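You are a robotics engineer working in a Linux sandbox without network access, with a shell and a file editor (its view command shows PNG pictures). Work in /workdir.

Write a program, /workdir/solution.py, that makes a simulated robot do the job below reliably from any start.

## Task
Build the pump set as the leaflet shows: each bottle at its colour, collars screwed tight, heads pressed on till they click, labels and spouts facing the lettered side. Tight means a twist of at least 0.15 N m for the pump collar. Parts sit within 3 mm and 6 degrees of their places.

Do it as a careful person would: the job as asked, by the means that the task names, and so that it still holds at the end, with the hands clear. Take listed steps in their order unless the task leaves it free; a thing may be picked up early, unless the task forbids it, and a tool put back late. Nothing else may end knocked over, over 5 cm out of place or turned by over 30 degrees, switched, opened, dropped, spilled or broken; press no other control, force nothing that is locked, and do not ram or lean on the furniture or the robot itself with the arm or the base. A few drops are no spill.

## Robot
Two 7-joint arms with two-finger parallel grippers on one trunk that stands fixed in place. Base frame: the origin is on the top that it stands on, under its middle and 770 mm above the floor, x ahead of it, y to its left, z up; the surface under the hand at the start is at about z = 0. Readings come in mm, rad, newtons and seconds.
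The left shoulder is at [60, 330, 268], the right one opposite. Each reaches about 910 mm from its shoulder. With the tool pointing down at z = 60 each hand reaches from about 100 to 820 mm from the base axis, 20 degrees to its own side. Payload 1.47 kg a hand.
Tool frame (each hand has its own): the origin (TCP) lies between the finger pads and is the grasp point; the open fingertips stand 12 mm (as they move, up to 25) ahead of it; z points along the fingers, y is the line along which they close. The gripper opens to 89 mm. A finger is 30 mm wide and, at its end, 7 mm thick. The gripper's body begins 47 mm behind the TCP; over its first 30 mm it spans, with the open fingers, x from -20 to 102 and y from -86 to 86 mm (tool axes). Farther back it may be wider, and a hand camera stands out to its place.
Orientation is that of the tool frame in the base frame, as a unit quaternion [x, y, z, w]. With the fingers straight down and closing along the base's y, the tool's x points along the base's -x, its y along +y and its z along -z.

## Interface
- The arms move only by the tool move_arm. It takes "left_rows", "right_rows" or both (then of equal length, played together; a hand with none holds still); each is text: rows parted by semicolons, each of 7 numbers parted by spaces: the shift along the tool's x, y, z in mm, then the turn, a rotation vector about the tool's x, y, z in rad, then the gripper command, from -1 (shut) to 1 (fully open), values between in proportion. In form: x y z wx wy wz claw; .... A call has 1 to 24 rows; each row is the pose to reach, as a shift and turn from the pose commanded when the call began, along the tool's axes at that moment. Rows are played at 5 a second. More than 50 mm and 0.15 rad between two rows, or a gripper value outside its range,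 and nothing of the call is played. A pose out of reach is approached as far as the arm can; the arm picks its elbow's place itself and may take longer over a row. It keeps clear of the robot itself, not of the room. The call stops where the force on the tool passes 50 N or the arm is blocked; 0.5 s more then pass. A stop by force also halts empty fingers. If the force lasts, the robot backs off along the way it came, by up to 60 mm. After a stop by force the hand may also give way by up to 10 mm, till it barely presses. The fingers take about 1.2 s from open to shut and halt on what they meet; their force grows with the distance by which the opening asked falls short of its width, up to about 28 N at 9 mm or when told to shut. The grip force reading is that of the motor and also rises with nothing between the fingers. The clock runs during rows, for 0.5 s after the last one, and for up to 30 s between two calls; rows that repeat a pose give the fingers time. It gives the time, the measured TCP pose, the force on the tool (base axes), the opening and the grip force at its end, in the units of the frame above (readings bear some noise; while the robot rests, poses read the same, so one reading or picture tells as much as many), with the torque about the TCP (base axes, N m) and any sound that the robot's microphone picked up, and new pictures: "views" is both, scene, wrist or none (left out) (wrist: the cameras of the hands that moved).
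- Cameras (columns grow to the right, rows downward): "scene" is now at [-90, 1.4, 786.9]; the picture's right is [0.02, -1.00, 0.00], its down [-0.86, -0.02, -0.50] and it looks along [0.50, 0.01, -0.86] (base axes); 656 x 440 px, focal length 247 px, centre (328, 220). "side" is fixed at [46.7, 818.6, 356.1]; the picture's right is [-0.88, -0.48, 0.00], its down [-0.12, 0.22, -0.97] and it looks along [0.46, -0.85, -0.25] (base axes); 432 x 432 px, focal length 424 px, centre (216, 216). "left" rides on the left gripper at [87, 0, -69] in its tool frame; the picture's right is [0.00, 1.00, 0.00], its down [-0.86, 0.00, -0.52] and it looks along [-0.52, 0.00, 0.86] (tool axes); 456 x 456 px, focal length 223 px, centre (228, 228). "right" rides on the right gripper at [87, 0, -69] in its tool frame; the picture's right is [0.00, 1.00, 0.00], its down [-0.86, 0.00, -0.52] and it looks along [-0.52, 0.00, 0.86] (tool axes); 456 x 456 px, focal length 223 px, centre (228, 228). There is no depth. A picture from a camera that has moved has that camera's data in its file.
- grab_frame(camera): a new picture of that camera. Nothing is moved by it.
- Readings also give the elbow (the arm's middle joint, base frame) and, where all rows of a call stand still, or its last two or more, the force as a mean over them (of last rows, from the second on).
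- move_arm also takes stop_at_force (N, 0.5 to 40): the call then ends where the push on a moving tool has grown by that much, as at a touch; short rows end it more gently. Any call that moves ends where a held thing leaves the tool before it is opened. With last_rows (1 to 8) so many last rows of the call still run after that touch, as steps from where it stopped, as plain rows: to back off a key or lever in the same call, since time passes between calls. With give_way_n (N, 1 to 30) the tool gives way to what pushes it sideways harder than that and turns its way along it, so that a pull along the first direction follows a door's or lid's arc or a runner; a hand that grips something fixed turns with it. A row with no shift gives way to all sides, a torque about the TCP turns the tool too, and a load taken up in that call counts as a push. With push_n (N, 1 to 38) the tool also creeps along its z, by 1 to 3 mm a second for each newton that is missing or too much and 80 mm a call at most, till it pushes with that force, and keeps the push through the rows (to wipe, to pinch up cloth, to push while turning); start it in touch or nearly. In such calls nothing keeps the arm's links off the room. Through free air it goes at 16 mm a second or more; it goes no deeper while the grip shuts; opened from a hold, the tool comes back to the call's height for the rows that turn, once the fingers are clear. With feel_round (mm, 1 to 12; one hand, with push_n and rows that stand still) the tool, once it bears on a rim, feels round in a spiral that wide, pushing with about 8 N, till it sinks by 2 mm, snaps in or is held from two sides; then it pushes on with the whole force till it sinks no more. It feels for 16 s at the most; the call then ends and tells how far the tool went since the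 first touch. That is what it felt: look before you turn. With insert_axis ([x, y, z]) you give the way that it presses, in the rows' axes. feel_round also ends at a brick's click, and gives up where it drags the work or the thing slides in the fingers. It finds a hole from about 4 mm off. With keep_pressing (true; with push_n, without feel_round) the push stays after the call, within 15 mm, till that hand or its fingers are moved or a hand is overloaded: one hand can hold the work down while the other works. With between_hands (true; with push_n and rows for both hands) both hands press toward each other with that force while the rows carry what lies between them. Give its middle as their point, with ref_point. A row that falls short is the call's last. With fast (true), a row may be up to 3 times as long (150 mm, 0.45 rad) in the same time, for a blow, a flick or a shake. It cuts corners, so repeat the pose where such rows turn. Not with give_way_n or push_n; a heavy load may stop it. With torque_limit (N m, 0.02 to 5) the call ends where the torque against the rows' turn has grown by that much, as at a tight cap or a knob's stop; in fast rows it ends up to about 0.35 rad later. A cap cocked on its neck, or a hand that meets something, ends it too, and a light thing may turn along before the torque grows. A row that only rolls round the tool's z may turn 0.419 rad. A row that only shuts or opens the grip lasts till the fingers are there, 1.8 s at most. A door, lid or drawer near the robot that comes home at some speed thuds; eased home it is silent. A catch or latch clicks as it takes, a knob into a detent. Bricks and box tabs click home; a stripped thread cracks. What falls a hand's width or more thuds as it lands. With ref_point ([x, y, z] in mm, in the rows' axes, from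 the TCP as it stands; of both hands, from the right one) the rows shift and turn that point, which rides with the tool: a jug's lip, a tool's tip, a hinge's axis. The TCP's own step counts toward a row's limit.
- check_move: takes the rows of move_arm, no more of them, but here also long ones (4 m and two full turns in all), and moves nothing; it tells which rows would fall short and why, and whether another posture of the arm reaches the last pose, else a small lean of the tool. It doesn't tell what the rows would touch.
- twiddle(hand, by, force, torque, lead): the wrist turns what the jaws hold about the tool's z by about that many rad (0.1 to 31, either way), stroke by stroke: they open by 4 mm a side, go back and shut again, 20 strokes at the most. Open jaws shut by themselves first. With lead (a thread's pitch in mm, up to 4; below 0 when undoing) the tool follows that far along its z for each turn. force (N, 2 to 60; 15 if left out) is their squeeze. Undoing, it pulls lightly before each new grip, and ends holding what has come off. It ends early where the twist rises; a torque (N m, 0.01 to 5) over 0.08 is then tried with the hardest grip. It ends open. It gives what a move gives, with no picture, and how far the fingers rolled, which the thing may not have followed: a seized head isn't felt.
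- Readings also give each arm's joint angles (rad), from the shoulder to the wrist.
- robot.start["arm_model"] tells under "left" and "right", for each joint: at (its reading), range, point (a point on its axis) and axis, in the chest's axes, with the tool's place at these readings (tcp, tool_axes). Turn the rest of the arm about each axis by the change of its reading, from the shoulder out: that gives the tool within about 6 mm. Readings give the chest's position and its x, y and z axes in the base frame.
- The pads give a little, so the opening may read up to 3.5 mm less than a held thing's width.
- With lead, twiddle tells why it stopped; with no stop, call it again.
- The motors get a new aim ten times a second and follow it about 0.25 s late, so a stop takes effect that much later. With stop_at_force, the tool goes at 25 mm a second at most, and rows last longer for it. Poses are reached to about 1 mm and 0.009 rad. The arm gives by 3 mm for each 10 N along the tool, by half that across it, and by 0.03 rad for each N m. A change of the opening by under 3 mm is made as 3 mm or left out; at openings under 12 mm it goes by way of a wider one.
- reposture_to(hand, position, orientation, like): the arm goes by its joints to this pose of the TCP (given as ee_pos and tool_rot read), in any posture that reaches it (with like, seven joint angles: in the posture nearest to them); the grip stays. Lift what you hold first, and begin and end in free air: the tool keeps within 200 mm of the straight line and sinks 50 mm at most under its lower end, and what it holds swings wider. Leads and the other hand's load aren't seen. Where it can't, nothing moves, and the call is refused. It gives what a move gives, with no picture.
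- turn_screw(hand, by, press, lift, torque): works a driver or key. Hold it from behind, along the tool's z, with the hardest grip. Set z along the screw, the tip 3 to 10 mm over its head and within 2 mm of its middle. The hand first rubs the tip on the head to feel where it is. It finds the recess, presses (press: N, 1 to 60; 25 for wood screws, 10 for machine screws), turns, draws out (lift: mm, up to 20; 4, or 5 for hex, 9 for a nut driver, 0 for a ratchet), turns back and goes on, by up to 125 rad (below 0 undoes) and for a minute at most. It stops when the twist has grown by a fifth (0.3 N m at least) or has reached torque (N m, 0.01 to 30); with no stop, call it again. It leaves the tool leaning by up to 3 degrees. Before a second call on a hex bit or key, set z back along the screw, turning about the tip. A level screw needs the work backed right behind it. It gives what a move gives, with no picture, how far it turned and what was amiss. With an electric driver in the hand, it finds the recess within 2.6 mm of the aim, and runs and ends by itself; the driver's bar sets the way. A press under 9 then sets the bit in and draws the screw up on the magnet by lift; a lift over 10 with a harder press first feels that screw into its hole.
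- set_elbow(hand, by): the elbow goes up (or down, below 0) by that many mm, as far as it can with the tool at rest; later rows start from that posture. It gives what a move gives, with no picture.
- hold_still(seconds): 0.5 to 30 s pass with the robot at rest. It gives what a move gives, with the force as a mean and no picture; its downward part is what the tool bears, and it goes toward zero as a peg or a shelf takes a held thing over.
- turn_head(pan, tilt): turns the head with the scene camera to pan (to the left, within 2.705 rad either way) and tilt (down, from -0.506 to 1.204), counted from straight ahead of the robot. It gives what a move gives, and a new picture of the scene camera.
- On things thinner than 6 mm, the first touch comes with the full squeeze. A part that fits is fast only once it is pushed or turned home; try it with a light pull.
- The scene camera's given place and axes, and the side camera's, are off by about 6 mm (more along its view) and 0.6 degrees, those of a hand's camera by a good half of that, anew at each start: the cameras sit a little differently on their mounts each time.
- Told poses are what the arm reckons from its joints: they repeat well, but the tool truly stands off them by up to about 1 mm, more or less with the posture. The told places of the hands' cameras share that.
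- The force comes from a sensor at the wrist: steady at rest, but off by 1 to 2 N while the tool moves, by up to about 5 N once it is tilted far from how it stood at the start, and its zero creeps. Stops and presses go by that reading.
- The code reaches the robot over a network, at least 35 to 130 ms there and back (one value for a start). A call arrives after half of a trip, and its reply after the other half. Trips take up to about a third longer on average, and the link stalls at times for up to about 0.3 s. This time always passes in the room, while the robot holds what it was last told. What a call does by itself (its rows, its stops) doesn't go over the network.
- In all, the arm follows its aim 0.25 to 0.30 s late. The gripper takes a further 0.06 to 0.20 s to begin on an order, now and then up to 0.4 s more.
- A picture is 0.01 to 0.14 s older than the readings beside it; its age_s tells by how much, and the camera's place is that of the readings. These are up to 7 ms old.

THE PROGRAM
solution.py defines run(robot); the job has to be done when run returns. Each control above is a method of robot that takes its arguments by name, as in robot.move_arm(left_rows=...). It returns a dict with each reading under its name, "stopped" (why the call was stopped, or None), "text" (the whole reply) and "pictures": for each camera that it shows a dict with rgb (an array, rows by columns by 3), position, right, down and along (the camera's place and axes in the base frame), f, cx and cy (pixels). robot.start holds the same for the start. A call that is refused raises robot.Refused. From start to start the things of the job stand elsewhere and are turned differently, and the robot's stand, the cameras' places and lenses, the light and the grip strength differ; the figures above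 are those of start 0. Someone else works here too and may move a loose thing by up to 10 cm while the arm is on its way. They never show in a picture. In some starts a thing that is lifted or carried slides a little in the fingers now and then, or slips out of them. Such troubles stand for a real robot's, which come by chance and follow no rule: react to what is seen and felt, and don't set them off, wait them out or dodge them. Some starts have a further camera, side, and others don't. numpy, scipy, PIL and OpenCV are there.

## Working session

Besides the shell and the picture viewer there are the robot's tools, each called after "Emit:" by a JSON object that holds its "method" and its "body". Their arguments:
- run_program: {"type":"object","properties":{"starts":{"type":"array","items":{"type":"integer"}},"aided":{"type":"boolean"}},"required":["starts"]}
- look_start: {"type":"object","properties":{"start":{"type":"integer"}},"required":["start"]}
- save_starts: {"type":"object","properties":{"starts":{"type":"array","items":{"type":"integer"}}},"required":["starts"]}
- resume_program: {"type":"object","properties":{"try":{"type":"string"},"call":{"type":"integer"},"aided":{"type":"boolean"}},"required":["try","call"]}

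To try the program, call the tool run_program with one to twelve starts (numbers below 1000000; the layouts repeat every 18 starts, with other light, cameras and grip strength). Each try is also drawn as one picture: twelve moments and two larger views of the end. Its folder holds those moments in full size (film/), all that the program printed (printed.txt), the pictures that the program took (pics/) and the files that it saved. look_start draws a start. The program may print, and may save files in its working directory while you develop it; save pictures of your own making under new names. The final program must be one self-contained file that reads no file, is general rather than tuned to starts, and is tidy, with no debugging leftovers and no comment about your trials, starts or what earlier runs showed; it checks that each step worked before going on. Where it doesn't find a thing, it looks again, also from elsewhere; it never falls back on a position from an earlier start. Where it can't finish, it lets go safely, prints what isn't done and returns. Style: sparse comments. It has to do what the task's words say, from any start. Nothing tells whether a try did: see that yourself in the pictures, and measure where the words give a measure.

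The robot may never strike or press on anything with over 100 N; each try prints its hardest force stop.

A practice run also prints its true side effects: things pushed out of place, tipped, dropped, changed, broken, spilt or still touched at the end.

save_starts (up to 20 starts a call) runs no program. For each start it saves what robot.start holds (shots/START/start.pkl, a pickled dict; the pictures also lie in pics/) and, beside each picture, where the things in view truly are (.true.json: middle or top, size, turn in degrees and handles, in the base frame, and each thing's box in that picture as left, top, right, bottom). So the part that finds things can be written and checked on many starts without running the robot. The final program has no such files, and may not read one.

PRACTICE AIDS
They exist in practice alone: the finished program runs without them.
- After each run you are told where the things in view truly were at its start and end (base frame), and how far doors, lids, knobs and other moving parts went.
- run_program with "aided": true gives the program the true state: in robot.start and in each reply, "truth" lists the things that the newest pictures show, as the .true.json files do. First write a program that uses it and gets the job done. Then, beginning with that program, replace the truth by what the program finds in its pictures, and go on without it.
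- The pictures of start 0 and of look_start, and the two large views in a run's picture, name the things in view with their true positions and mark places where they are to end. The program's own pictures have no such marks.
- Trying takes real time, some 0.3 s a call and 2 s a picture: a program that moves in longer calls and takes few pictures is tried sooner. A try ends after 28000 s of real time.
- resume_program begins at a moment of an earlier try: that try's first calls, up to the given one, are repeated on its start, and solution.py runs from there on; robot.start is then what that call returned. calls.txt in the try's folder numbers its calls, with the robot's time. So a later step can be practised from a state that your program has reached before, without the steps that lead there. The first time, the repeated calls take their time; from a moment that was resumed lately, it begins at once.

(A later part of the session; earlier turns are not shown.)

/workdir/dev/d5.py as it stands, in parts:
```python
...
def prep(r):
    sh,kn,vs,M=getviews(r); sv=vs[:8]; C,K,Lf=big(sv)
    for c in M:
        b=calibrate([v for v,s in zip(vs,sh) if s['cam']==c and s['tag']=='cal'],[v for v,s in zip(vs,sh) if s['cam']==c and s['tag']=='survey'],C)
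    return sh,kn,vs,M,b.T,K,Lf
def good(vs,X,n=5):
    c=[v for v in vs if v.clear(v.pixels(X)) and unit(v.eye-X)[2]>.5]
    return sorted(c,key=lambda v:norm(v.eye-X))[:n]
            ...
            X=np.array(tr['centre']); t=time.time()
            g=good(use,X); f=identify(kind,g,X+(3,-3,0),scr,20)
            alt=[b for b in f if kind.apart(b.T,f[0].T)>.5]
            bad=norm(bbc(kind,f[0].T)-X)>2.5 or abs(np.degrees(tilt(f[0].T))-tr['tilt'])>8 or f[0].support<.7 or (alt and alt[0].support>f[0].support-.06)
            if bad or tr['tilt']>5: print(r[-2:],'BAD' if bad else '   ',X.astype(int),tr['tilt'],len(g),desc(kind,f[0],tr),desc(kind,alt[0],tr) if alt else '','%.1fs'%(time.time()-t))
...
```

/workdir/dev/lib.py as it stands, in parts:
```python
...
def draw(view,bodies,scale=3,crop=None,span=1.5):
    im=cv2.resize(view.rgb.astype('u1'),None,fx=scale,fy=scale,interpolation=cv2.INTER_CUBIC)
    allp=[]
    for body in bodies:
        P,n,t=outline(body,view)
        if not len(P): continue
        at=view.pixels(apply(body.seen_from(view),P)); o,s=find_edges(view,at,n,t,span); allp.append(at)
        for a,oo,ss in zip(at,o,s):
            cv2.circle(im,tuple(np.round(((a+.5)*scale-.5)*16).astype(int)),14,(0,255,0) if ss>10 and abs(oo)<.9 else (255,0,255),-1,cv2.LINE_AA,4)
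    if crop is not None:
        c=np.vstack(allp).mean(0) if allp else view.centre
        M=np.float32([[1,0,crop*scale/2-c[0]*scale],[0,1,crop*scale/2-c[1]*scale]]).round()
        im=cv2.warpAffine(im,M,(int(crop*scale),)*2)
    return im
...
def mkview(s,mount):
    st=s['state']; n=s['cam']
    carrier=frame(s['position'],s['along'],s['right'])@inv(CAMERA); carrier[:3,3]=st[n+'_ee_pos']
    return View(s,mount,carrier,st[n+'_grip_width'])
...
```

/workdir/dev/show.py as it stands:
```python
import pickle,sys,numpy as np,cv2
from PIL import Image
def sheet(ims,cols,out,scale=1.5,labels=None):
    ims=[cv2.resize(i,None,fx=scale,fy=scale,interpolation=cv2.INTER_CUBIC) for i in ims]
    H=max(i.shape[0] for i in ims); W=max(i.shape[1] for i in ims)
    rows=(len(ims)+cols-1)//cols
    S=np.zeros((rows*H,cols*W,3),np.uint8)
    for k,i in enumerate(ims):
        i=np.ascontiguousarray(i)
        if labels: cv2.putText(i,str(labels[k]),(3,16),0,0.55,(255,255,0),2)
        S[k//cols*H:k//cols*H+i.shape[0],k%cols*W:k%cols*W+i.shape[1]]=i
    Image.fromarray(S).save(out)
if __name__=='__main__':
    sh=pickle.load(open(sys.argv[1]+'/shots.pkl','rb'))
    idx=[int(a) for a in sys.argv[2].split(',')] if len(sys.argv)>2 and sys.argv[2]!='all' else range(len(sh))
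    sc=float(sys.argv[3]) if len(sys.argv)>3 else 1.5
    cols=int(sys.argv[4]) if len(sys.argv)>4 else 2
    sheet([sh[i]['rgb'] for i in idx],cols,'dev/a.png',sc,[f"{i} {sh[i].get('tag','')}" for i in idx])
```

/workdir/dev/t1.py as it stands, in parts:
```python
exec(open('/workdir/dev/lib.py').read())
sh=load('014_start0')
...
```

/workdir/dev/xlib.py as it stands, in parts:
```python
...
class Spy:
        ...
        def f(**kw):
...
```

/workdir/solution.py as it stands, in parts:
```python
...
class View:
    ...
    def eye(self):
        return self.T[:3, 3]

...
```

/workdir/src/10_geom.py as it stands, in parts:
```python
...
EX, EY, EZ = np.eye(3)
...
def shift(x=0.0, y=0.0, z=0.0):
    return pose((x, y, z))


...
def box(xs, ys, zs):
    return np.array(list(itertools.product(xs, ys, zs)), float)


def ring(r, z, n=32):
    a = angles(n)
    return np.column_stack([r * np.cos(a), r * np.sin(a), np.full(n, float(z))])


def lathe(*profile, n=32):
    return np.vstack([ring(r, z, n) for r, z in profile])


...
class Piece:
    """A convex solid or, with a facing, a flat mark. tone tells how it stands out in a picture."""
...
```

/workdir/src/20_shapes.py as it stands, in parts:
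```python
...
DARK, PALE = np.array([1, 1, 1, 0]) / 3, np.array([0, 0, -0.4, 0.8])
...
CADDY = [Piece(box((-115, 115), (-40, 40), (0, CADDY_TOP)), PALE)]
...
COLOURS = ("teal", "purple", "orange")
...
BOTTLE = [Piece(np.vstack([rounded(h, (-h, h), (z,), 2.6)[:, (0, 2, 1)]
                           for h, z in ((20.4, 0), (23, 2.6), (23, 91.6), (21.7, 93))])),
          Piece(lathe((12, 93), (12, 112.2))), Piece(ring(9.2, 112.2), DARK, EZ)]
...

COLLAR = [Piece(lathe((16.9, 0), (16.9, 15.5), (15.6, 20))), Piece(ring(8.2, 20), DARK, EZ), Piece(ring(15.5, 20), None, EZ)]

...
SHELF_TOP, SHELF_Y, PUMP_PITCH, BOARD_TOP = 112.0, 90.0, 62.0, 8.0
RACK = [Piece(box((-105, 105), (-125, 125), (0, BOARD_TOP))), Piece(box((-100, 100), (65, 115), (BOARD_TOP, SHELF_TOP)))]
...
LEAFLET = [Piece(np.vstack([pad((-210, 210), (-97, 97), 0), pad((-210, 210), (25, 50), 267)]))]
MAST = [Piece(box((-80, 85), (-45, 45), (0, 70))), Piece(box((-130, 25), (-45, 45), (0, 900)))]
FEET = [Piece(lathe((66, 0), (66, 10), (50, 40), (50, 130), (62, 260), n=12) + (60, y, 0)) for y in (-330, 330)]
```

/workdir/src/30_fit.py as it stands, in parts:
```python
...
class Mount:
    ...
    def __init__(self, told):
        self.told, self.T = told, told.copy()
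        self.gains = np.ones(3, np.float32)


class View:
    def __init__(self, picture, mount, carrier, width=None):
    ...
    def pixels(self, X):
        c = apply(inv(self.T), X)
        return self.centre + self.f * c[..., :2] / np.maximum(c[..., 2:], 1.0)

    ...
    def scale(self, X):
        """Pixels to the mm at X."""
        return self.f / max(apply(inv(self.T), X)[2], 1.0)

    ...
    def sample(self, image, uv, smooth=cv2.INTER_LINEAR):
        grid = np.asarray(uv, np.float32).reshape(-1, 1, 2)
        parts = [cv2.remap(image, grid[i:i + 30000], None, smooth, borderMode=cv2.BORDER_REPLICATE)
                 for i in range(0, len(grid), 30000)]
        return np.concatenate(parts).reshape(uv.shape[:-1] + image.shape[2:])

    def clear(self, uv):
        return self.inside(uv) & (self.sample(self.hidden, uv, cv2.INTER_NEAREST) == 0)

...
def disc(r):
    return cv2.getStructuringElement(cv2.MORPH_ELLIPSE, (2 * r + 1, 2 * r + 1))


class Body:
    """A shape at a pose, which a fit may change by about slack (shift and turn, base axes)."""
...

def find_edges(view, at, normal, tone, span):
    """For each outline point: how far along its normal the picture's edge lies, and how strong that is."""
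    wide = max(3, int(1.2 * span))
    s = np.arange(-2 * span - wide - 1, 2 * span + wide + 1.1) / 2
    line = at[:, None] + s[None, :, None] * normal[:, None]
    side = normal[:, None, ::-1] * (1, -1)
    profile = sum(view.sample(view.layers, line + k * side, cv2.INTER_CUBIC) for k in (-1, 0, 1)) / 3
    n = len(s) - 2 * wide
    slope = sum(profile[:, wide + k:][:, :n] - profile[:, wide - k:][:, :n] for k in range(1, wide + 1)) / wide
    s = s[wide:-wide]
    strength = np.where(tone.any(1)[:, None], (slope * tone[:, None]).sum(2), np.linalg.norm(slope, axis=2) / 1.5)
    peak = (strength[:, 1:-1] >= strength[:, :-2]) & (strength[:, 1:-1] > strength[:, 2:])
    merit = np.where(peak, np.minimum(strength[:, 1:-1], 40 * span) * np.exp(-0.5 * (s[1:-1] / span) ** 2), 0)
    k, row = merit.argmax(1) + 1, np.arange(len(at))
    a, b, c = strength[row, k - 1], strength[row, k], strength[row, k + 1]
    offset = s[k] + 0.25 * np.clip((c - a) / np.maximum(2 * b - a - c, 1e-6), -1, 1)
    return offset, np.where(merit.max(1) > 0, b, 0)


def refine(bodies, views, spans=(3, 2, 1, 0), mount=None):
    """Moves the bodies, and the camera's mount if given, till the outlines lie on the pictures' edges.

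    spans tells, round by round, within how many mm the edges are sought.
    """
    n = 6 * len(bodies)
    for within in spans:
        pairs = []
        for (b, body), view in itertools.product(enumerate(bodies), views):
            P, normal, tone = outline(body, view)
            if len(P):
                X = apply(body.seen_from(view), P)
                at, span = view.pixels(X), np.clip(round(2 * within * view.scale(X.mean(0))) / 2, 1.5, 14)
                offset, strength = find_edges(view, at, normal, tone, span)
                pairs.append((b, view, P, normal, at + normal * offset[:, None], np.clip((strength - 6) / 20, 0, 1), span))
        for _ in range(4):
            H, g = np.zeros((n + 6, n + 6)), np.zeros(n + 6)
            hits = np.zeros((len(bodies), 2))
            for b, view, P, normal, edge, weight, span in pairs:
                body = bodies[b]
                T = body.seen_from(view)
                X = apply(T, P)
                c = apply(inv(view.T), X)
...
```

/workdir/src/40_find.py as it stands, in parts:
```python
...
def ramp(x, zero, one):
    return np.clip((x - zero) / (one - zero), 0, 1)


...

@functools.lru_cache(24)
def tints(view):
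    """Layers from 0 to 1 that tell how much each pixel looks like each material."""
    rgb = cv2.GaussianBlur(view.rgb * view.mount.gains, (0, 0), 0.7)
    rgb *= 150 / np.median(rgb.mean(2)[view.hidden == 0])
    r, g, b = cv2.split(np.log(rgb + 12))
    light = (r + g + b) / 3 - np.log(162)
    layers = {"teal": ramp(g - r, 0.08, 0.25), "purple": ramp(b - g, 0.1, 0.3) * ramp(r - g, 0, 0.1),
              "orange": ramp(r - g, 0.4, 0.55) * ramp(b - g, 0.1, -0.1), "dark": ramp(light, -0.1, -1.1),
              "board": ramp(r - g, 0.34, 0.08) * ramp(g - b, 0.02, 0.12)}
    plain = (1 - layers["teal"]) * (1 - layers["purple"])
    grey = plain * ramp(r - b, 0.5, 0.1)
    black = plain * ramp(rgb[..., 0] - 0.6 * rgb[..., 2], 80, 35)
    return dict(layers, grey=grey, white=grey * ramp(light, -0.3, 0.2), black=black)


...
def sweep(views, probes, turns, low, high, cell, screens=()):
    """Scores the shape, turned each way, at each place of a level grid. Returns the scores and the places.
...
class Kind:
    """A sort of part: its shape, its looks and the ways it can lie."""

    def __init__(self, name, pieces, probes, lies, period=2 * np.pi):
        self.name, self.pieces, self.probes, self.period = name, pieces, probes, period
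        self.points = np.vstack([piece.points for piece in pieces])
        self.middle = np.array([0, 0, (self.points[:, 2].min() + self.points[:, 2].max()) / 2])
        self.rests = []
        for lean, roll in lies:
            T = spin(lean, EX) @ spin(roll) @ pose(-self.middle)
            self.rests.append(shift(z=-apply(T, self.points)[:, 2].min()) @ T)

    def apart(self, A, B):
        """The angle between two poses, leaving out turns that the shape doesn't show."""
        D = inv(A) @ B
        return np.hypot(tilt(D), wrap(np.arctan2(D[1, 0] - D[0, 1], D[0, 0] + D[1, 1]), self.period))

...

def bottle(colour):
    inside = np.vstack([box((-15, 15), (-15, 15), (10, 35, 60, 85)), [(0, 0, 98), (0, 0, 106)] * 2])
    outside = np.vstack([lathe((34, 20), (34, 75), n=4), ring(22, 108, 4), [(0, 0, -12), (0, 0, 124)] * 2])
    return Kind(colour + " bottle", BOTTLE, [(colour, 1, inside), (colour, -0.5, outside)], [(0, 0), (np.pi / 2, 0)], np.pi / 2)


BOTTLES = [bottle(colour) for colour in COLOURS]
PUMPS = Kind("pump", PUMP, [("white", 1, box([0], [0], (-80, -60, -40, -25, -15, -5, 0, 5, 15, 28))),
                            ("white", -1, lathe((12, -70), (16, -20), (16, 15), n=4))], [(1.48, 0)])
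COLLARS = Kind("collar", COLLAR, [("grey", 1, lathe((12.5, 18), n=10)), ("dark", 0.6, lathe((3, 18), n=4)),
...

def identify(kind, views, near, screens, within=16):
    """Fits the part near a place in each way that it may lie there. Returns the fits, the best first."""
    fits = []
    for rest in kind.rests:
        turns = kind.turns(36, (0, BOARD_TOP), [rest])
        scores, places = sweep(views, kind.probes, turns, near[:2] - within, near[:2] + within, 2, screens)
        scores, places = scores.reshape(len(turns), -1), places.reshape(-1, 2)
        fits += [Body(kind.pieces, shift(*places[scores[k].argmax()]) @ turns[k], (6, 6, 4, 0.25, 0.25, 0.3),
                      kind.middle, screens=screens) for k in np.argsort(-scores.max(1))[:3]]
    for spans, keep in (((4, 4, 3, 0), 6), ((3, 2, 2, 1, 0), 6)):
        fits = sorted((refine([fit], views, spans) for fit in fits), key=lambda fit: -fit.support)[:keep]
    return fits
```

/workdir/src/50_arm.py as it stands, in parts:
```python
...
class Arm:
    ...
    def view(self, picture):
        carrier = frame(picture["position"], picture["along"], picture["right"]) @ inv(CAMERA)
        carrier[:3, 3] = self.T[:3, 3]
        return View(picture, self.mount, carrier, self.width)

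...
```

```bash
cd /workdir && python3 - <<'E'
s=open('src/20_shapes.py').read()
s=s.replace('''COLLAR = [Piece(lathe((16.9, 0), (16.9, 15.5), (15.6, 20))), Piece(ring(8.2, 20), DARK, EZ), Piece(ring(15.5, 20), None, EZ)]''','''COLLAR = [Piece(lathe((16.9, 0), (16.9, 15.5), (15.6, 20))), Piece(ring(8.2, 20), DARK, EZ), Piece(ring(15.5, 20), None, EZ),
          Piece(ring(13.3, 0), DARK, -EZ), Piece(ring(16.8, 0), None, -EZ)]''')
open('src/20_shapes.py','w').write(s)
E
cd dev; (python3 d5.py c survey | grep BAD > c1.txt; python3 d5.py c survey,cal,close | grep BAD > c2.txt) & (python3 d5.py b survey > c3.txt;  python3 d5.py b survey,cal,close >c4.txt); wait; for i in 1 2 3 4; do cat c$i.txt; echo; done
```

```text
20 BAD [ 287 -313   16] 22 4 [0.73 d4.7 t16 y-2] [0.69 d3.1 t160 y-2] 0.5s
21 BAD [ 329 -362   15] 21 4 [0.77 d1.9 t12 y-2] [0.67 d1.7 t163 y0] 0.5s
23 BAD [ 330 -338   15] 21 4 [0.79 d1.1 t12 y1] [0.68 d0.7 t163 y-2] 0.5s
34 BAD [ 429 -238   16] 23 5 [0.79 d2.6 t14 y0] [0.66 d1.6 t157 y2] 0.6s

25 BAD [ 335 -109   18] 0 5 [0.68 d0.8 t6 y0] [0.67 d1.0 t178 y-2] 0.7s
26 BAD [ 412 -116   18] 0 5 [0.57 d0.4 t10 y-1] [0.33 d11.8 t77 y0] 0.8s
32 BAD [ 360 -294   18] 0 5 [0.68 d0.4 t6 y1] [0.37 d12.9 t92 y0] 0.7s

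18 BAD [343 367  64] 0 4 [0.45 d4.5 t2 y0] [0.31 d36.3 t96 y-6] 0.6s
18 BAD [219 232  24] 90 5 [0.38 d11.7 t93 y-3] [0.33 d22.0 t89 y27] 0.7s
19 BAD [482 300  64] 0 4 [0.77 d3.4 t2 y0] [0.43 d34.6 t87 y2] 0.6s
20 BAD [183 388  64] 0 3 [0.39 d8.2 t2 y9] [0.33 d47.4 t90 y43] 0.4s
21 BAD [197 219  61] 13 5 [0.33 d5.0 t2 y0] [0.30 d44.4 t93 y-42] 0.7s
23 BAD [464 233  64] 0 5 [0.48 d6.9 t2 y0] [0.32 d32.8 t84 y16] 0.7s
24 BAD [388 272  64] 0 5 [0.47 d6.0 t3 y9] [0.31 d40.3 t91 y39] 0.7s
24 BAD [118 215  24] 90 5 [0.76 d18.5 t89 y0] [0.22 d39.5 t2 y1] 0.7s
25 BAD [314 377  64] 0 4 [0.60 d2.5 t1 y4] [0.27 d44.7 t86 y15] 0.5s
25 BAD [516 415  24] 90 4 [0.59 d4.6 t91 y0] [0.22 d34.7 t5 y-17] 0.5s
25 BAD [188 361  64] 0 3 [0.38 d9.1 t1 y6] [0.32 d48.0 t93 y-10] 0.4s
26 BAD [516 370  62] 15 4 [0.37 d4.8 t1 y0] [0.22 d32.9 t90 y-24] 0.5s
27 BAD [362 249  64] 0 5 [0.68 d3.1 t1 y-1] [0.38 d40.2 t88 y-8] 0.7s
27 BAD [173 156  24] 90 5 [0.39 d10.5 t87 y10] [0.25 d38.5 t0 y-24] 0.6s
28 BAD [333 368  64] 0 4 [0.66 d1.4 t0 y0] [0.30 d36.7 t90 y-12] 0.6s
28 BAD [229 385  64] 0 3 [0.51 d2.8 t2 y-6] [0.30 d47.1 t89 y-25] 0.5s
31 BAD [262 363  64] 0 4 [0.57 d4.3 t4 y10] [0.32 d33.8 t90 y-22] 0.6s
31 BAD [342 378  64] 0 4 [0.43 d8.1 t0 y-42] [0.40 d34.7 t90 y8] 0.6s
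31 BAD [166 426  64] 0 3 [0.51 d5.9 t2 y22] [0.32 d34.5 t86 y18] 0.4s
32 BAD [458 202  64] 0 5 [0.42 d7.1 t3 y1] [0.36 d38.5 t90 y0] 0.7s
32 BAD [279 329  24] 90 4 [0.42 d6.1 t86 y-3] [0.32 d38.9 t3 y3] 0.6s
33     [409 195  24] 90 5 [0.77 d0.7 t90 y0] [0.33 d37.8 t2 y3] 0.7s
34 BAD [471 321  61] 12 4 [0.51 d5.0 t2 y3] [0.27 d46.5 t89 y-4] 0.6s
34 BAD [258 357  64] 0 3 [0.55 d7.1 t4 y0] [0.32 d46.5 t82 y-13] 0.5s
35     [177 477  24] 90 3 [0.71 d1.6 t92 y1] [0.21 d42.2 t1 y27] 0.4s

18 BAD [343 367  64] 0 4 [0.45 d4.5 t2 y0] [0.31 d36.3 t96 y-6] 0.6s
18     [219 232  24] 90 5 [0.72 d0.6 t89 y0] [0.54 d17.7 t92 y3] 1.0s
19 BAD [482 300  64] 0 4 [0.77 d3.4 t2 y0] [0.43 d34.6 t87 y2] 0.6s
20 BAD [305 380  64] 0 5 [0.30 d47.8 t87 y-37] [0.29 d7.6 t3 y14] 0.7s
20 BAD [183 388  64] 0 5 [0.39 d7.6 t4 y-13] [0.37 d48.3 t87 y44] 0.7s
21 BAD [197 219  61] 13 5 [0.39 d11.3 t1 y0] [0.30 d42.8 t96 y16] 0.8s
23 BAD [464 233  64] 0 5 [0.48 d6.9 t2 y0] [0.32 d32.8 t84 y16] 0.7s
24 BAD [388 272  64] 0 5 [0.47 d6.0 t3 y9] [0.31 d40.3 t91 y39] 0.7s
24 BAD [118 215  24] 90 5 [0.76 d18.5 t89 y0] [0.22 d39.5 t2 y1] 0.7s
25 BAD [314 377  64] 0 5 [0.30 d10.1 t2 y0] [0.19 d37.1 t87 y-44] 0.9s
25     [516 415  24] 90 5 [0.77 d1.8 t89 y0] [0.22 d29.8 t1 y0] 0.8s
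25 BAD [188 361  64] 0 5 [0.42 d8.4 t1 y0] [0.28 d40.1 t87 y1] 0.7s
26 BAD [516 370  62] 15 5 [0.27 d9.5 t2 y0] [0.25 d41.3 t89 y0] 0.8s
27 BAD [362 249  64] 0 5 [0.68 d3.1 t1 y-1] [0.38 d40.2 t88 y-8] 0.8s
27 BAD [173 156  24] 90 5 [0.23 d10.2 t87 y-17] [0.22 d11.4 t86 y29] 1.1s
28 BAD [229 385  64] 0 5 [0.37 d7.2 t3 y3] [0.24 d30.9 t87 y5] 0.8s
29 BAD [273 276  64] 0 5 [0.38 d46.9 t89 y1] [0.33 d13.3 t2 y37] 0.9s
30 BAD [322 362  64] 0 5 [0.42 d3.5 t2 y-5] [0.28 d41.1 t88 y-39] 0.8s
30 BAD [414 369  64] 0 5 [0.64 d2.5 t0 y0] [0.27 d34.6 t93 y9] 0.7s
30 BAD [221 298  64] 0 5 [0.42 d4.7 t0 y0] [0.24 d34.2 t92 y0] 0.7s
31 BAD [342 378  64] 0 5 [0.46 d5.5 t4 y0] [0.32 d39.8 t88 y-5] 0.8s
32 BAD [367 185  64] 0 5 [0.37 d5.7 t0 y-8] [0.29 d37.5 t88 y-7] 0.7s
32 BAD [458 202  64] 0 5 [0.42 d7.1 t3 y1] [0.36 d38.5 t90 y0] 0.7s
32 BAD [279 329  24] 90 5 [0.39 d7.5 t91 y0] [0.37 d13.4 t96 y5] 0.9s
33     [409 195  24] 90 5 [0.70 d1.4 t90 y0] [0.38 d17.9 t92 y4] 1.0s
34     [471 321  61] 12 5 [0.91 d0.6 t11 y0] [0.26 d40.0 t87 y2] 0.8s
34 BAD [258 357  64] 0 5 [0.58 d4.4 t1 y-3] [0.35 d36.7 t90 y14] 0.7s
35     [177 477  24] 90 5 [0.87 d0.4 t90 y0] [0.24 d37.5 t5 y-1] 1.0s
```

```bash
cd /workdir && python3 - <<'E'
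s=open('src/30_fit.py').read()
s=s.replace('def find_edges(view, at, normal, tone, span):','def find_edges(view, image, at, normal, tone, span):')
s=s.replace('view.sample(view.layers, line + k * side','view.sample(image, line + k * side')
s=s.replace('''def refine(bodies, views, spans=(3, 2, 1, 0), mount=None):''','''def refine(bodies, views, spans=(3, 2, 1, 0), mount=None, tint=None):''')
s=s.replace('''    spans tells, round by round, within how many mm the edges are sought.
''','''    spans tells, round by round, within how many mm the edges are sought; with tint, they are that material's edges.
''')
s=s.replace('''                offset, strength = find_edges(view, at, normal, tone, span)
''','''                image, tone = (patches(view, tint), np.ones((len(P), 1))) if tint else (view.layers, tone)
                offset, strength = find_edges(view, image, at, normal, tone, span)
''')
s=s.replace("1.5, 14)","1.5, 20)")
s=s.replace("return np.concatenate(parts).reshape(uv.shape[:-1] + image.shape[2:])","return np.concatenate(parts).reshape(uv.shape[:-1] + image.shape[2:])")
open('src/30_fit.py','w').write(s)
s=open('src/40_find.py').read()
s=s.replace('''@functools.lru_cache(24)
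def steepness''','''@functools.lru_cache(24)
def patches(view, tint):
    """A picture that is dark wherever a material shows, holes in it filled."""
    layer = tints(view)[tint].copy()
    mask = cv2.morphologyEx((layer > 0.5).astype(np.uint8), cv2.MORPH_CLOSE, disc(1))
    cv2.drawContours(mask, cv2.findContours(mask, cv2.RETR_EXTERNAL, cv2.CHAIN_APPROX_SIMPLE)[0], -1, 1, -1)
    layer[cv2.erode(mask, disc(1)) > 0] = 1
    return 150 * (1 - layer[..., None])


@functools.lru_cache(24)
def steepness''')
s=s.replace('''    def __init__(self, name, pieces, probes, lies, period=2 * np.pi):
        self.name, self.pieces, self.probes, self.period = name, pieces, probes, period
''','''    def __init__(self, name, pieces, probes, lies, period=2 * np.pi, tint=None):
        self.name, self.pieces, self.probes, self.period, self.tint = name, pieces, probes, period, tint
''')
s=s.replace("[(0, 0), (np.pi / 2, 0)], np.pi / 2)","[(0, 0), (np.pi / 2, 0)], np.pi / 2, colour)")
s=s.replace('''    for spans, keep in (((4, 4, 3, 0), 6), ((3, 2, 2, 1, 0), 6)):
''','''    if kind.tint:
        for fit in fits:
            fit.pieces = [piece for piece in kind.pieces if piece.facing is None]
            refine([fit], views, (20, 16, 12, 8, 6, 4), tint=kind.tint).pieces = kind.pieces
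    for spans, keep in (((2, 0) if kind.tint else (4, 4, 3, 0), 6), ((2, 2, 1, 0), 6)):
''')
open('src/40_find.py','w').write(s)
s=open('dev/lib.py').read()
s=s.replace("find_edges(view,at,n,t,span)","find_edges(view,view.layers,at,n,t,span)")
open('dev/lib.py','w').write(s)
E
cd dev; (python3 d5.py b survey > c3.txt) & (python3 d5.py b survey,cal,close >c4.txt); wait; for i in 3 4; do cat c$i.txt; echo; done
```

```text
18 BAD [343 367  64] 0 4 [0.56 d3.0 t2 y0] [0.33 d37.8 t128 y0] 0.7s
18 BAD [402 281  64] 0 4 [0.70 d1.5 t1 y0] [0.38 d38.4 t73 y0] 0.7s
18 BAD [219 232  24] 90 5 [0.74 d2.6 t89 y0] [0.39 d16.3 t100 y10] 0.9s
19 BAD [482 300  64] 0 4 [0.76 d3.4 t2 y0] [0.35 d35.0 t70 y1] 0.8s
21 BAD [440 299  64] 0 4 [0.64 d1.7 t4 y0] [0.35 d35.2 t68 y-26] 0.8s
21     [197 219  61] 13 5 [0.74 d0.9 t13 y0] [0.32 d40.7 t72 y28] 0.9s
22 BAD [448 267  64] 0 5 [0.65 d2.0 t1 y7] [0.35 d32.4 t68 y6] 0.9s
24 BAD [118 215  24] 90 5 [0.77 d18.5 t89 y0] [0.46 d46.2 t10 y0] 0.9s
25 BAD [314 377  64] 0 4 [0.60 d5.7 t6 y0] [0.30 d35.3 t115 y7] 0.7s
25 BAD [516 415  24] 90 4 [0.68 d3.7 t91 y0] [0.23 d39.8 t20 y-6] 0.7s
26 BAD [367 290  64] 0 4 [0.58 d3.2 t2 y3] [0.36 d33.4 t111 y5] 0.7s
26 BAD [516 370  62] 15 4 [0.49 d3.4 t10 y-1] [0.26 d40.8 t68 y-28] 0.7s
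27 BAD [490 273  64] 0 4 [0.69 d3.3 t3 y0] [0.36 d32.3 t105 y10] 0.8s
27     [173 156  24] 90 5 [0.84 d0.9 t91 y0] [0.33 d33.3 t27 y8] 0.9s
29 BAD [385 341  64] 0 4 [0.68 d1.6 t4 y0] [0.30 d30.0 t136 y1] 0.8s
30 BAD [322 362  64] 0 4 [0.61 d2.3 t4 y0] [0.28 d36.3 t70 y11] 0.8s
30 BAD [414 369  64] 0 4 [0.60 d2.3 t4 y0] [0.32 d34.5 t139 y0] 0.8s
32 BAD [367 185  64] 0 5 [0.60 d4.3 t7 y0] [0.38 d38.9 t62 y-4] 1.0s
32 BAD [458 202  64] 0 5 [0.55 d1.7 t6 y0] [0.37 d26.7 t107 y0] 1.0s
32     [279 329  24] 90 4 [0.87 d1.8 t89 y0] [0.40 d31.7 t20 y2] 0.8s
33     [409 195  24] 90 5 [0.74 d1.9 t89 y1] [0.31 d44.9 t12 y0] 1.0s
34     [471 321  61] 12 4 [0.87 d0.5 t11 y0] [0.33 d34.1 t76 y-4] 0.8s
35 BAD [324 348  64] 0 4 [0.65 d2.5 t3 y0] [0.38 d27.6 t49 y0] 0.8s
35     [177 477  24] 90 3 [0.90 d0.5 t91 y0] [0.24 d34.0 t15 y29] 0.6s

18 BAD [343 367  64] 0 4 [0.56 d3.0 t2 y0] [0.33 d37.8 t128 y0] 0.7s
18 BAD [402 281  64] 0 4 [0.70 d1.5 t1 y0] [0.38 d38.4 t73 y0] 0.7s
18 BAD [219 232  24] 90 5 [0.71 d0.6 t89 y0] [0.68 d18.2 t90 y0] 1.3s
19 BAD [482 300  64] 0 4 [0.76 d3.4 t2 y0] [0.35 d35.0 t70 y1] 0.8s
21 BAD [315 329  64] 0 5 [0.46 d6.1 t6 y5] [0.28 d44.7 t78 y-29] 1.0s
21 BAD [440 299  64] 0 4 [0.64 d1.7 t4 y0] [0.35 d35.2 t68 y-26] 0.8s
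21     [197 219  61] 13 5 [0.79 d1.6 t12 y-1] [0.26 d28.1 t110 y15] 1.0s
22 BAD [448 267  64] 0 5 [0.65 d2.0 t1 y7] [0.35 d32.4 t68 y6] 0.9s
24 BAD [118 215  24] 90 5 [0.77 d18.5 t89 y0] [0.46 d46.2 t10 y0] 0.9s
25     [516 415  24] 90 5 [0.76 d1.9 t89 y0] [0.21 d34.7 t14 y1] 1.2s
25 BAD [188 361  64] 0 5 [0.47 d6.0 t14 y1] [0.26 d43.4 t56 y-25] 1.4s
26     [516 370  62] 15 5 [0.80 d0.4 t14 y0] [0.28 d19.4 t126 y-1] 1.1s
27 BAD [490 273  64] 0 4 [0.69 d3.3 t3 y0] [0.36 d32.3 t105 y10] 0.8s
27 BAD [173 156  24] 90 5 [0.54 d4.3 t88 y0] [0.24 d18.0 t22 y-5] 1.3s
28 BAD [333 368  64] 0 5 [0.44 d3.8 t7 y-1] [0.21 d34.3 t114 y25] 1.2s
28 BAD [229 385  64] 0 5 [0.65 d2.2 t0 y1] [0.22 d18.6 t71 y18] 1.1s
29 BAD [385 341  64] 0 4 [0.68 d1.6 t4 y0] [0.30 d30.0 t136 y1] 0.8s
29 BAD [273 276  64] 0 5 [0.41 d20.2 t11 y21] [0.40 d41.7 t114 y3] 1.1s
30 BAD [322 362  64] 0 5 [0.42 d5.2 t10 y1] [0.24 d40.5 t71 y15] 1.1s
30 BAD [414 369  64] 0 5 [0.38 d6.4 t12 y1] [0.26 d39.6 t80 y24] 1.0s
30 BAD [221 298  64] 0 5 [0.65 d1.8 t1 y0] [0.29 d35.6 t91 y2] 1.0s
31 BAD [262 363  64] 0 5 [0.43 d3.9 t5 y-6] [0.35 d41.8 t90 y-9] 1.1s
31 BAD [166 426  64] 0 5 [0.47 d7.3 t8 y2] [0.32 d27.5 t88 y11] 1.0s
32 BAD [458 202  64] 0 5 [0.55 d1.7 t6 y0] [0.37 d26.7 t107 y0] 1.0s
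32     [279 329  24] 90 5 [0.76 d0.5 t88 y0] [0.67 d17.9 t90 y0] 1.2s
33     [409 195  24] 90 5 [0.75 d1.0 t90 y0] [0.63 d18.7 t90 y0] 1.3s
34 BAD [403 434  64] 0 5 [0.56 d2.5 t4 y-1] [0.36 d31.0 t116 y0] 1.0s
34     [471 321  61] 12 5 [0.86 d0.5 t11 y0] [0.26 d27.2 t121 y-9] 1.0s
35 BAD [324 348  64] 0 5 [0.53 d3.6 t4 y-2] [0.33 d28.5 t122 y12] 0.8s
35     [177 477  24] 90 5 [0.88 d0.4 t90 y0] [0.25 d27.8 t8 y0] 1.2s
```

```bash
cd /workdir/dev && cat > v7.py <<'E'
from d5 import *
ims=[];labels=[]
for k,X,c in ((0,(343,367,64),0),(7,(188,361,64),2),(11,(273,276,64),2),(6,(118,215,24),2),(9,(173,156,24),2),(12,(414,369,64),1)):
    sh,kn,vs,M,C,K,Lf=prep(RUNS[k]); X=np.array(X,float)
    scr=[(RACK[1:2],K),(MAST+FEET,np.eye(4)),(LEAFLET,Lf),(CADDY[:1],C)]
    g=good(vs,X); f=identify(BOTTLES[c],g,X+(3,-3,0),scr,20)
    for v in (g+g)[:5]:
        cc=170*v.scale(X); ims.append(cv2.resize(draw(v,f[:1],230/cc,cc),(230,230))); labels.append(k)
    for v in g[:3]:
        cc=170*v.scale(X); u=mkview(sh[vs.index(v)],v.mount); u.rgb=np.dstack([patches(v,COLOURS[c])]*3); ims.append(cv2.resize(draw(u,f[:1],230/cc,cc),(230,230))); labels.append(k)
sheet(ims,8,'a.png',1,labels)
E
python3 v7.py
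```

```text
(no output)
```

View /workdir/dev/a.png

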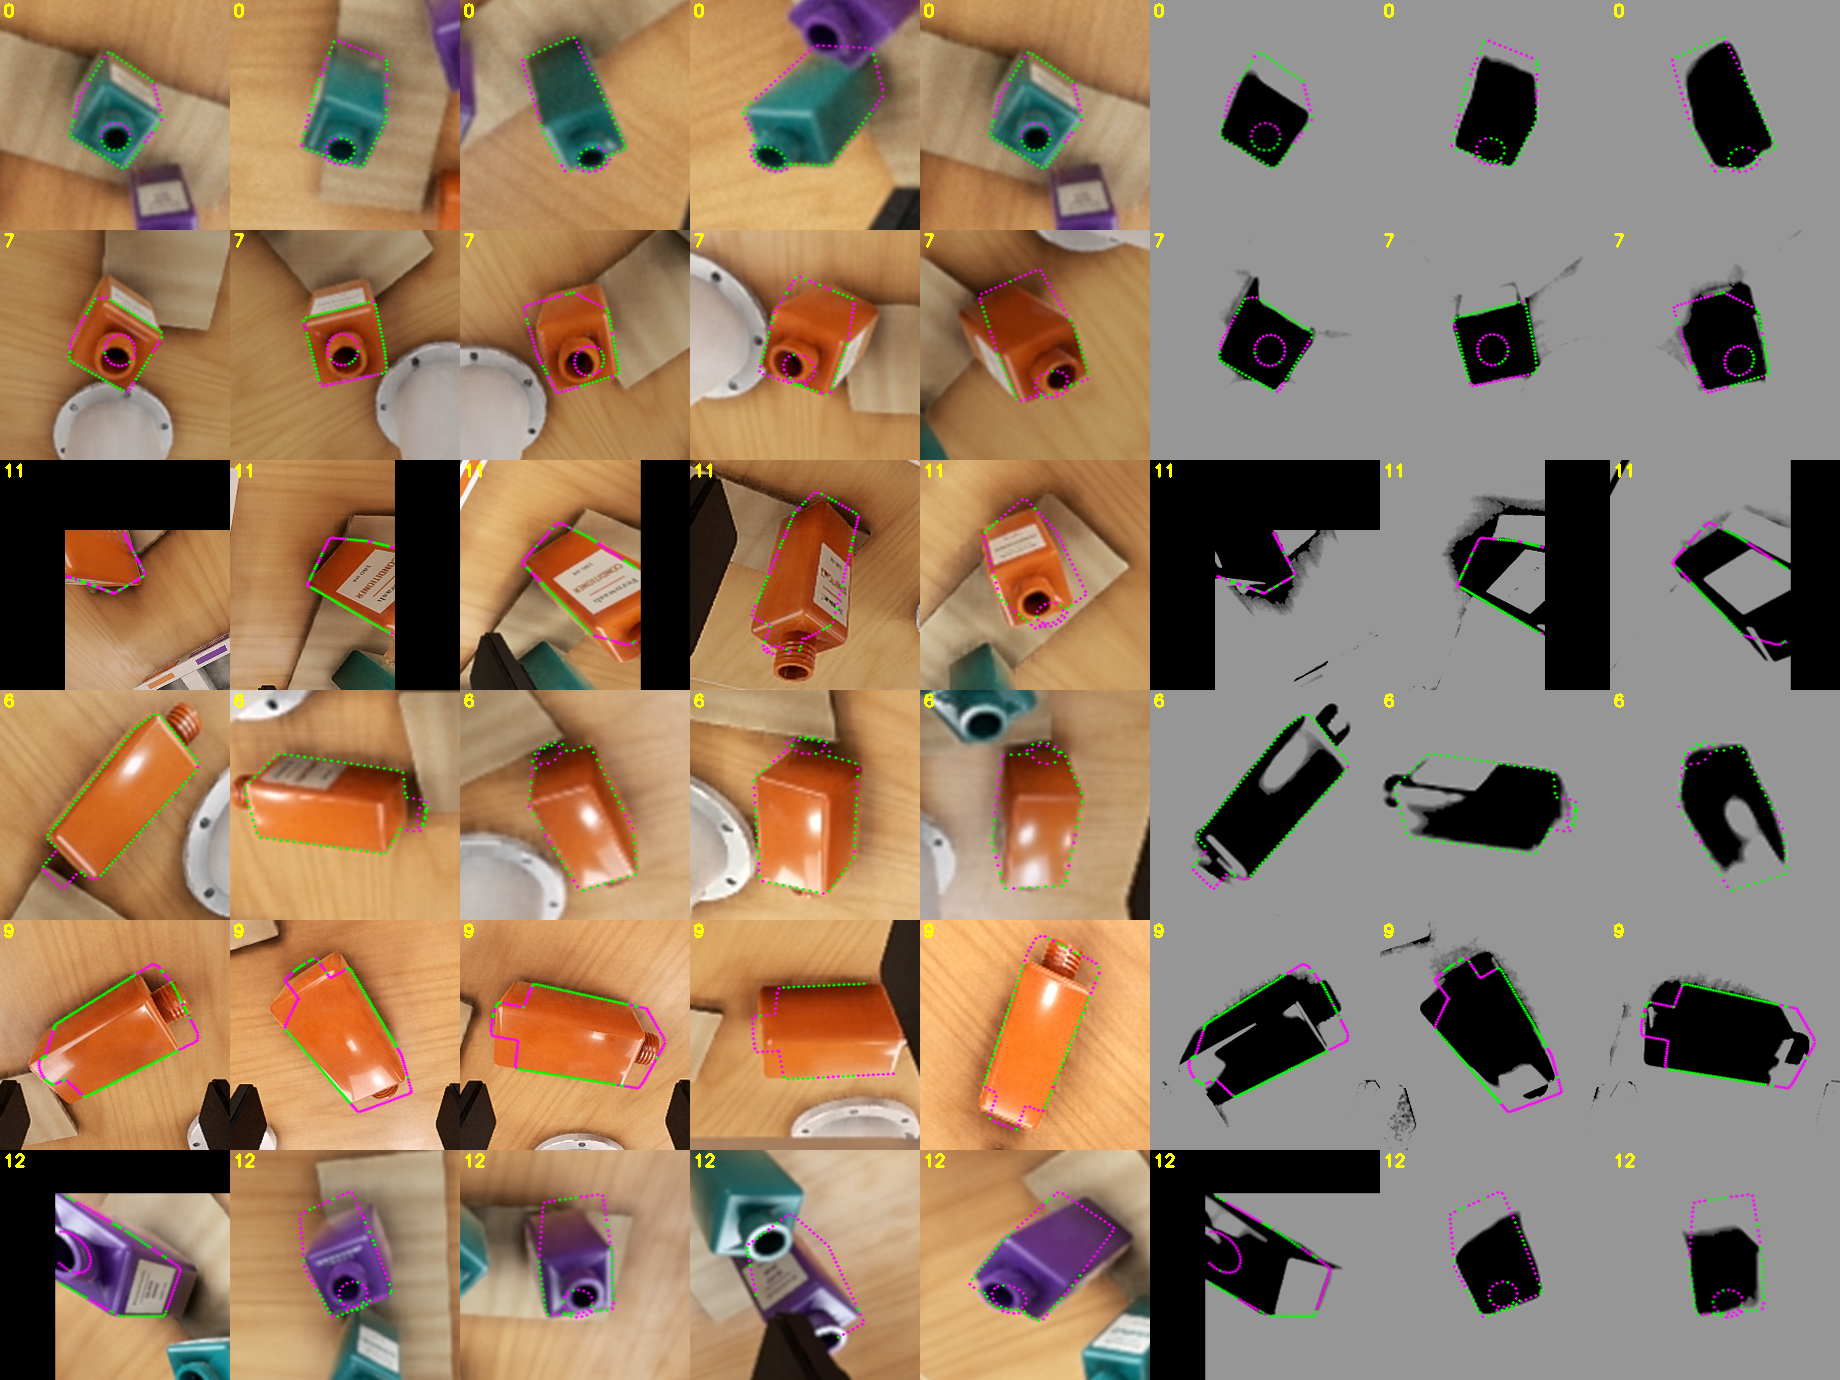

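```bash
cd /workdir && python3 - <<'E'
s=open('src/30_fit.py').read()
s=s.replace('def find_edges(view, image, at, normal, tone, span):','def find_edges(view, at, normal, tone, span):')
s=s.replace('view.sample(image, line + k * side','view.sample(view.layers, line + k * side')
s=s.replace('''mount=None, tint=None):''','''mount=None):''')
s=s.replace('''; with tint, they are that material's edges.''','.')
s=s.replace('''                image, tone = (patches(view, tint), np.ones((len(P), 1))) if tint else (view.layers, tone)
                offset, strength = find_edges(view, image, at, normal, tone, span)
''','''                offset, strength = find_edges(view, at, normal, tone, span)
''')
s=s.replace("1.5, 20)","1.5, 14)")
open('src/30_fit.py','w').write(s)
s=open('dev/lib.py').read()
s=s.replace("find_edges(view,view.layers,at,n,t,span)","find_edges(view,at,n,t,span)")
open('dev/lib.py','w').write(s)
s=open('src/40_find.py').read()
a=s.index('@functools.lru_cache(24)\ndef patches'); b=s.index('@functools.lru_cache(24)\ndef steepness')
s=s[:a]+s[b:]
s=s.replace(", tint=None):","):").replace("self.period, self.tint = name, pieces, probes, period, tint","self.period = name, pieces, probes, period")
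s=s.replace('''"board": ramp(''','''"hole": ramp(rgb.max(2), 70, 30), "board": ramp(''')
a=s.index('def bottle(colour)'); b=s.index('BOTTLES = ')
s=s[:a]+'''def bottle(colour):
    inside = np.vstack([box((-17, 17), (-17, 17), (8, 50, 76, 90)), ring(11, 104, 4)])
    outside = np.vstack([box((-31, 31), (-14, 14), (20, 90)), box((-14, 14), (-31, 31), (20, 90)), ring(20, 108, 4),
                         box((-10, 10), (-10, 10), (-9,)), [(0, 0, 120)] * 2])
    probes = [(colour, 1, inside), (colour, -0.8, outside), ("hole", 0.25, ring(5, 112, 4))]
    return Kind(colour + " bottle", BOTTLE, probes, [(0, 0), (0.22, 0), (0.22, np.pi / 4), (np.pi / 2, 0)], np.pi / 2)


'''+s[b:]
a=s.index('def identify(')
s=s[:a]+'''def identify(kind, views, near, screens, within=16):
    """Fits the part near a place in each way that it may lie there. Returns the fits, the best first."""
    fits = []
    for rest in kind.rests:
        turns = kind.turns(36, (0, BOARD_TOP), [rest])
        scores, places = sweep(views, kind.probes, turns, near[:2] - within, near[:2] + within, 2, screens)
        scores, places = scores.reshape(len(turns), -1), places.reshape(-1, 2)
        order = np.argsort(-scores.max(1))
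        reverse = next((k for k in order if kind.apart(turns[k], turns[order[0]]) > 2), order[2 % len(order)])
        fits += [Body(kind.pieces, shift(*places[scores[k].argmax()]) @ turns[k], (6, 6, 4, 0.25, 0.25, 0.3),
                      kind.middle, screens=screens) for k in {*order[:2], reverse}]
    for spans in ((6, 4, 4, 3, 0), (3, 2, 2, 1, 0)):
        fits = sorted((refine([fit], views, spans) for fit in fits), key=lambda fit: -fit.support)[:5]
    return fits
'''
open('src/40_find.py','w').write(s)
s=open('dev/d5.py').read()
s=s.replace('''def good(vs,X,n=5):
    c=[v for v in vs if v.clear(v.pixels(X)) and''','''def good(vs,X,n=5,r=20):
    c=[v for v in vs if v.clear(v.pixels(X)) and v.inside(v.pixels(X+box((-r,r),(-r,r),(-r,r)))).all() and''')
s=s.replace("g=good(use,X);","g=good(use,X,5,40 if which=='b' else 20);").replace("f[0].support<.7 or","f[0].support<.6 or")
open('dev/d5.py','w').write(s)
E
cd dev; (python3 d5.py b survey > c3.txt) & (python3 d5.py b survey,cal,close >c4.txt); wait; for i in 3 4; do cat c$i.txt; echo; done
```

```text
18     [219 232  24] 90 5 [0.78 d1.5 t89 y0] [0.34 d20.5 t93 y35] 1.5s
21     [197 219  61] 13 5 [0.73 d0.9 t13 y0]  1.4s
24 BAD [118 215  24] 90 5 [0.77 d18.4 t89 y0] [0.28 d23.7 t90 y38] 1.6s
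25 BAD [516 415  24] 90 3 [0.78 d4.0 t91 y0] [0.44 d5.1 t88 y0] 1.0s
26     [516 370  62] 15 3 [0.77 d1.2 t14 y0]  1.0s
27 BAD [173 156  24] 90 5 [0.68 d17.8 t89 y0] [0.30 d41.8 t3 y-39] 1.6s
32 BAD [279 329  24] 90 4 [0.42 d8.9 t89 y-11] [0.37 d16.1 t90 y27] 1.2s
33 BAD [409 195  24] 90 5 [0.58 d18.8 t89 y3] [0.53 d6.3 t84 y7] 1.6s
34     [471 321  61] 12 3 [0.85 d0.5 t11 y0]  0.9s
35 BAD [177 477  24] 90 3 [0.67 d2.7 t93 y0] [0.62 d17.8 t89 y0] 1.0s

18 BAD [219 232  24] 90 5 [0.69 d1.2 t90 y0] [0.67 d17.8 t90 y0] 2.0s
21     [197 219  61] 13 5 [0.80 d1.1 t13 y-1]  1.8s
24 BAD [118 215  24] 90 5 [0.77 d18.4 t89 y0] [0.28 d23.7 t90 y38] 1.6s
25     [516 415  24] 90 5 [0.76 d1.9 t89 y0] [0.24 d47.9 t15 y0] 2.0s
26     [516 370  62] 15 5 [0.83 d0.7 t13 y-1]  1.9s
27     [173 156  24] 90 5 [0.87 d0.6 t90 y0] [0.22 d15.0 t88 y16] 2.1s
32 BAD [279 329  24] 90 5 [0.36 d9.2 t89 y-10] [0.31 d40.5 t13 y0] 1.9s
33     [409 195  24] 90 5 [0.75 d1.2 t89 y0] [0.34 d7.6 t90 y3] 2.1s
34     [471 321  61] 12 5 [0.86 d0.5 t11 y0]  1.8s
35     [177 477  24] 90 5 [0.88 d0.4 t90 y0] [0.23 d16.9 t86 y26] 1.9s
```

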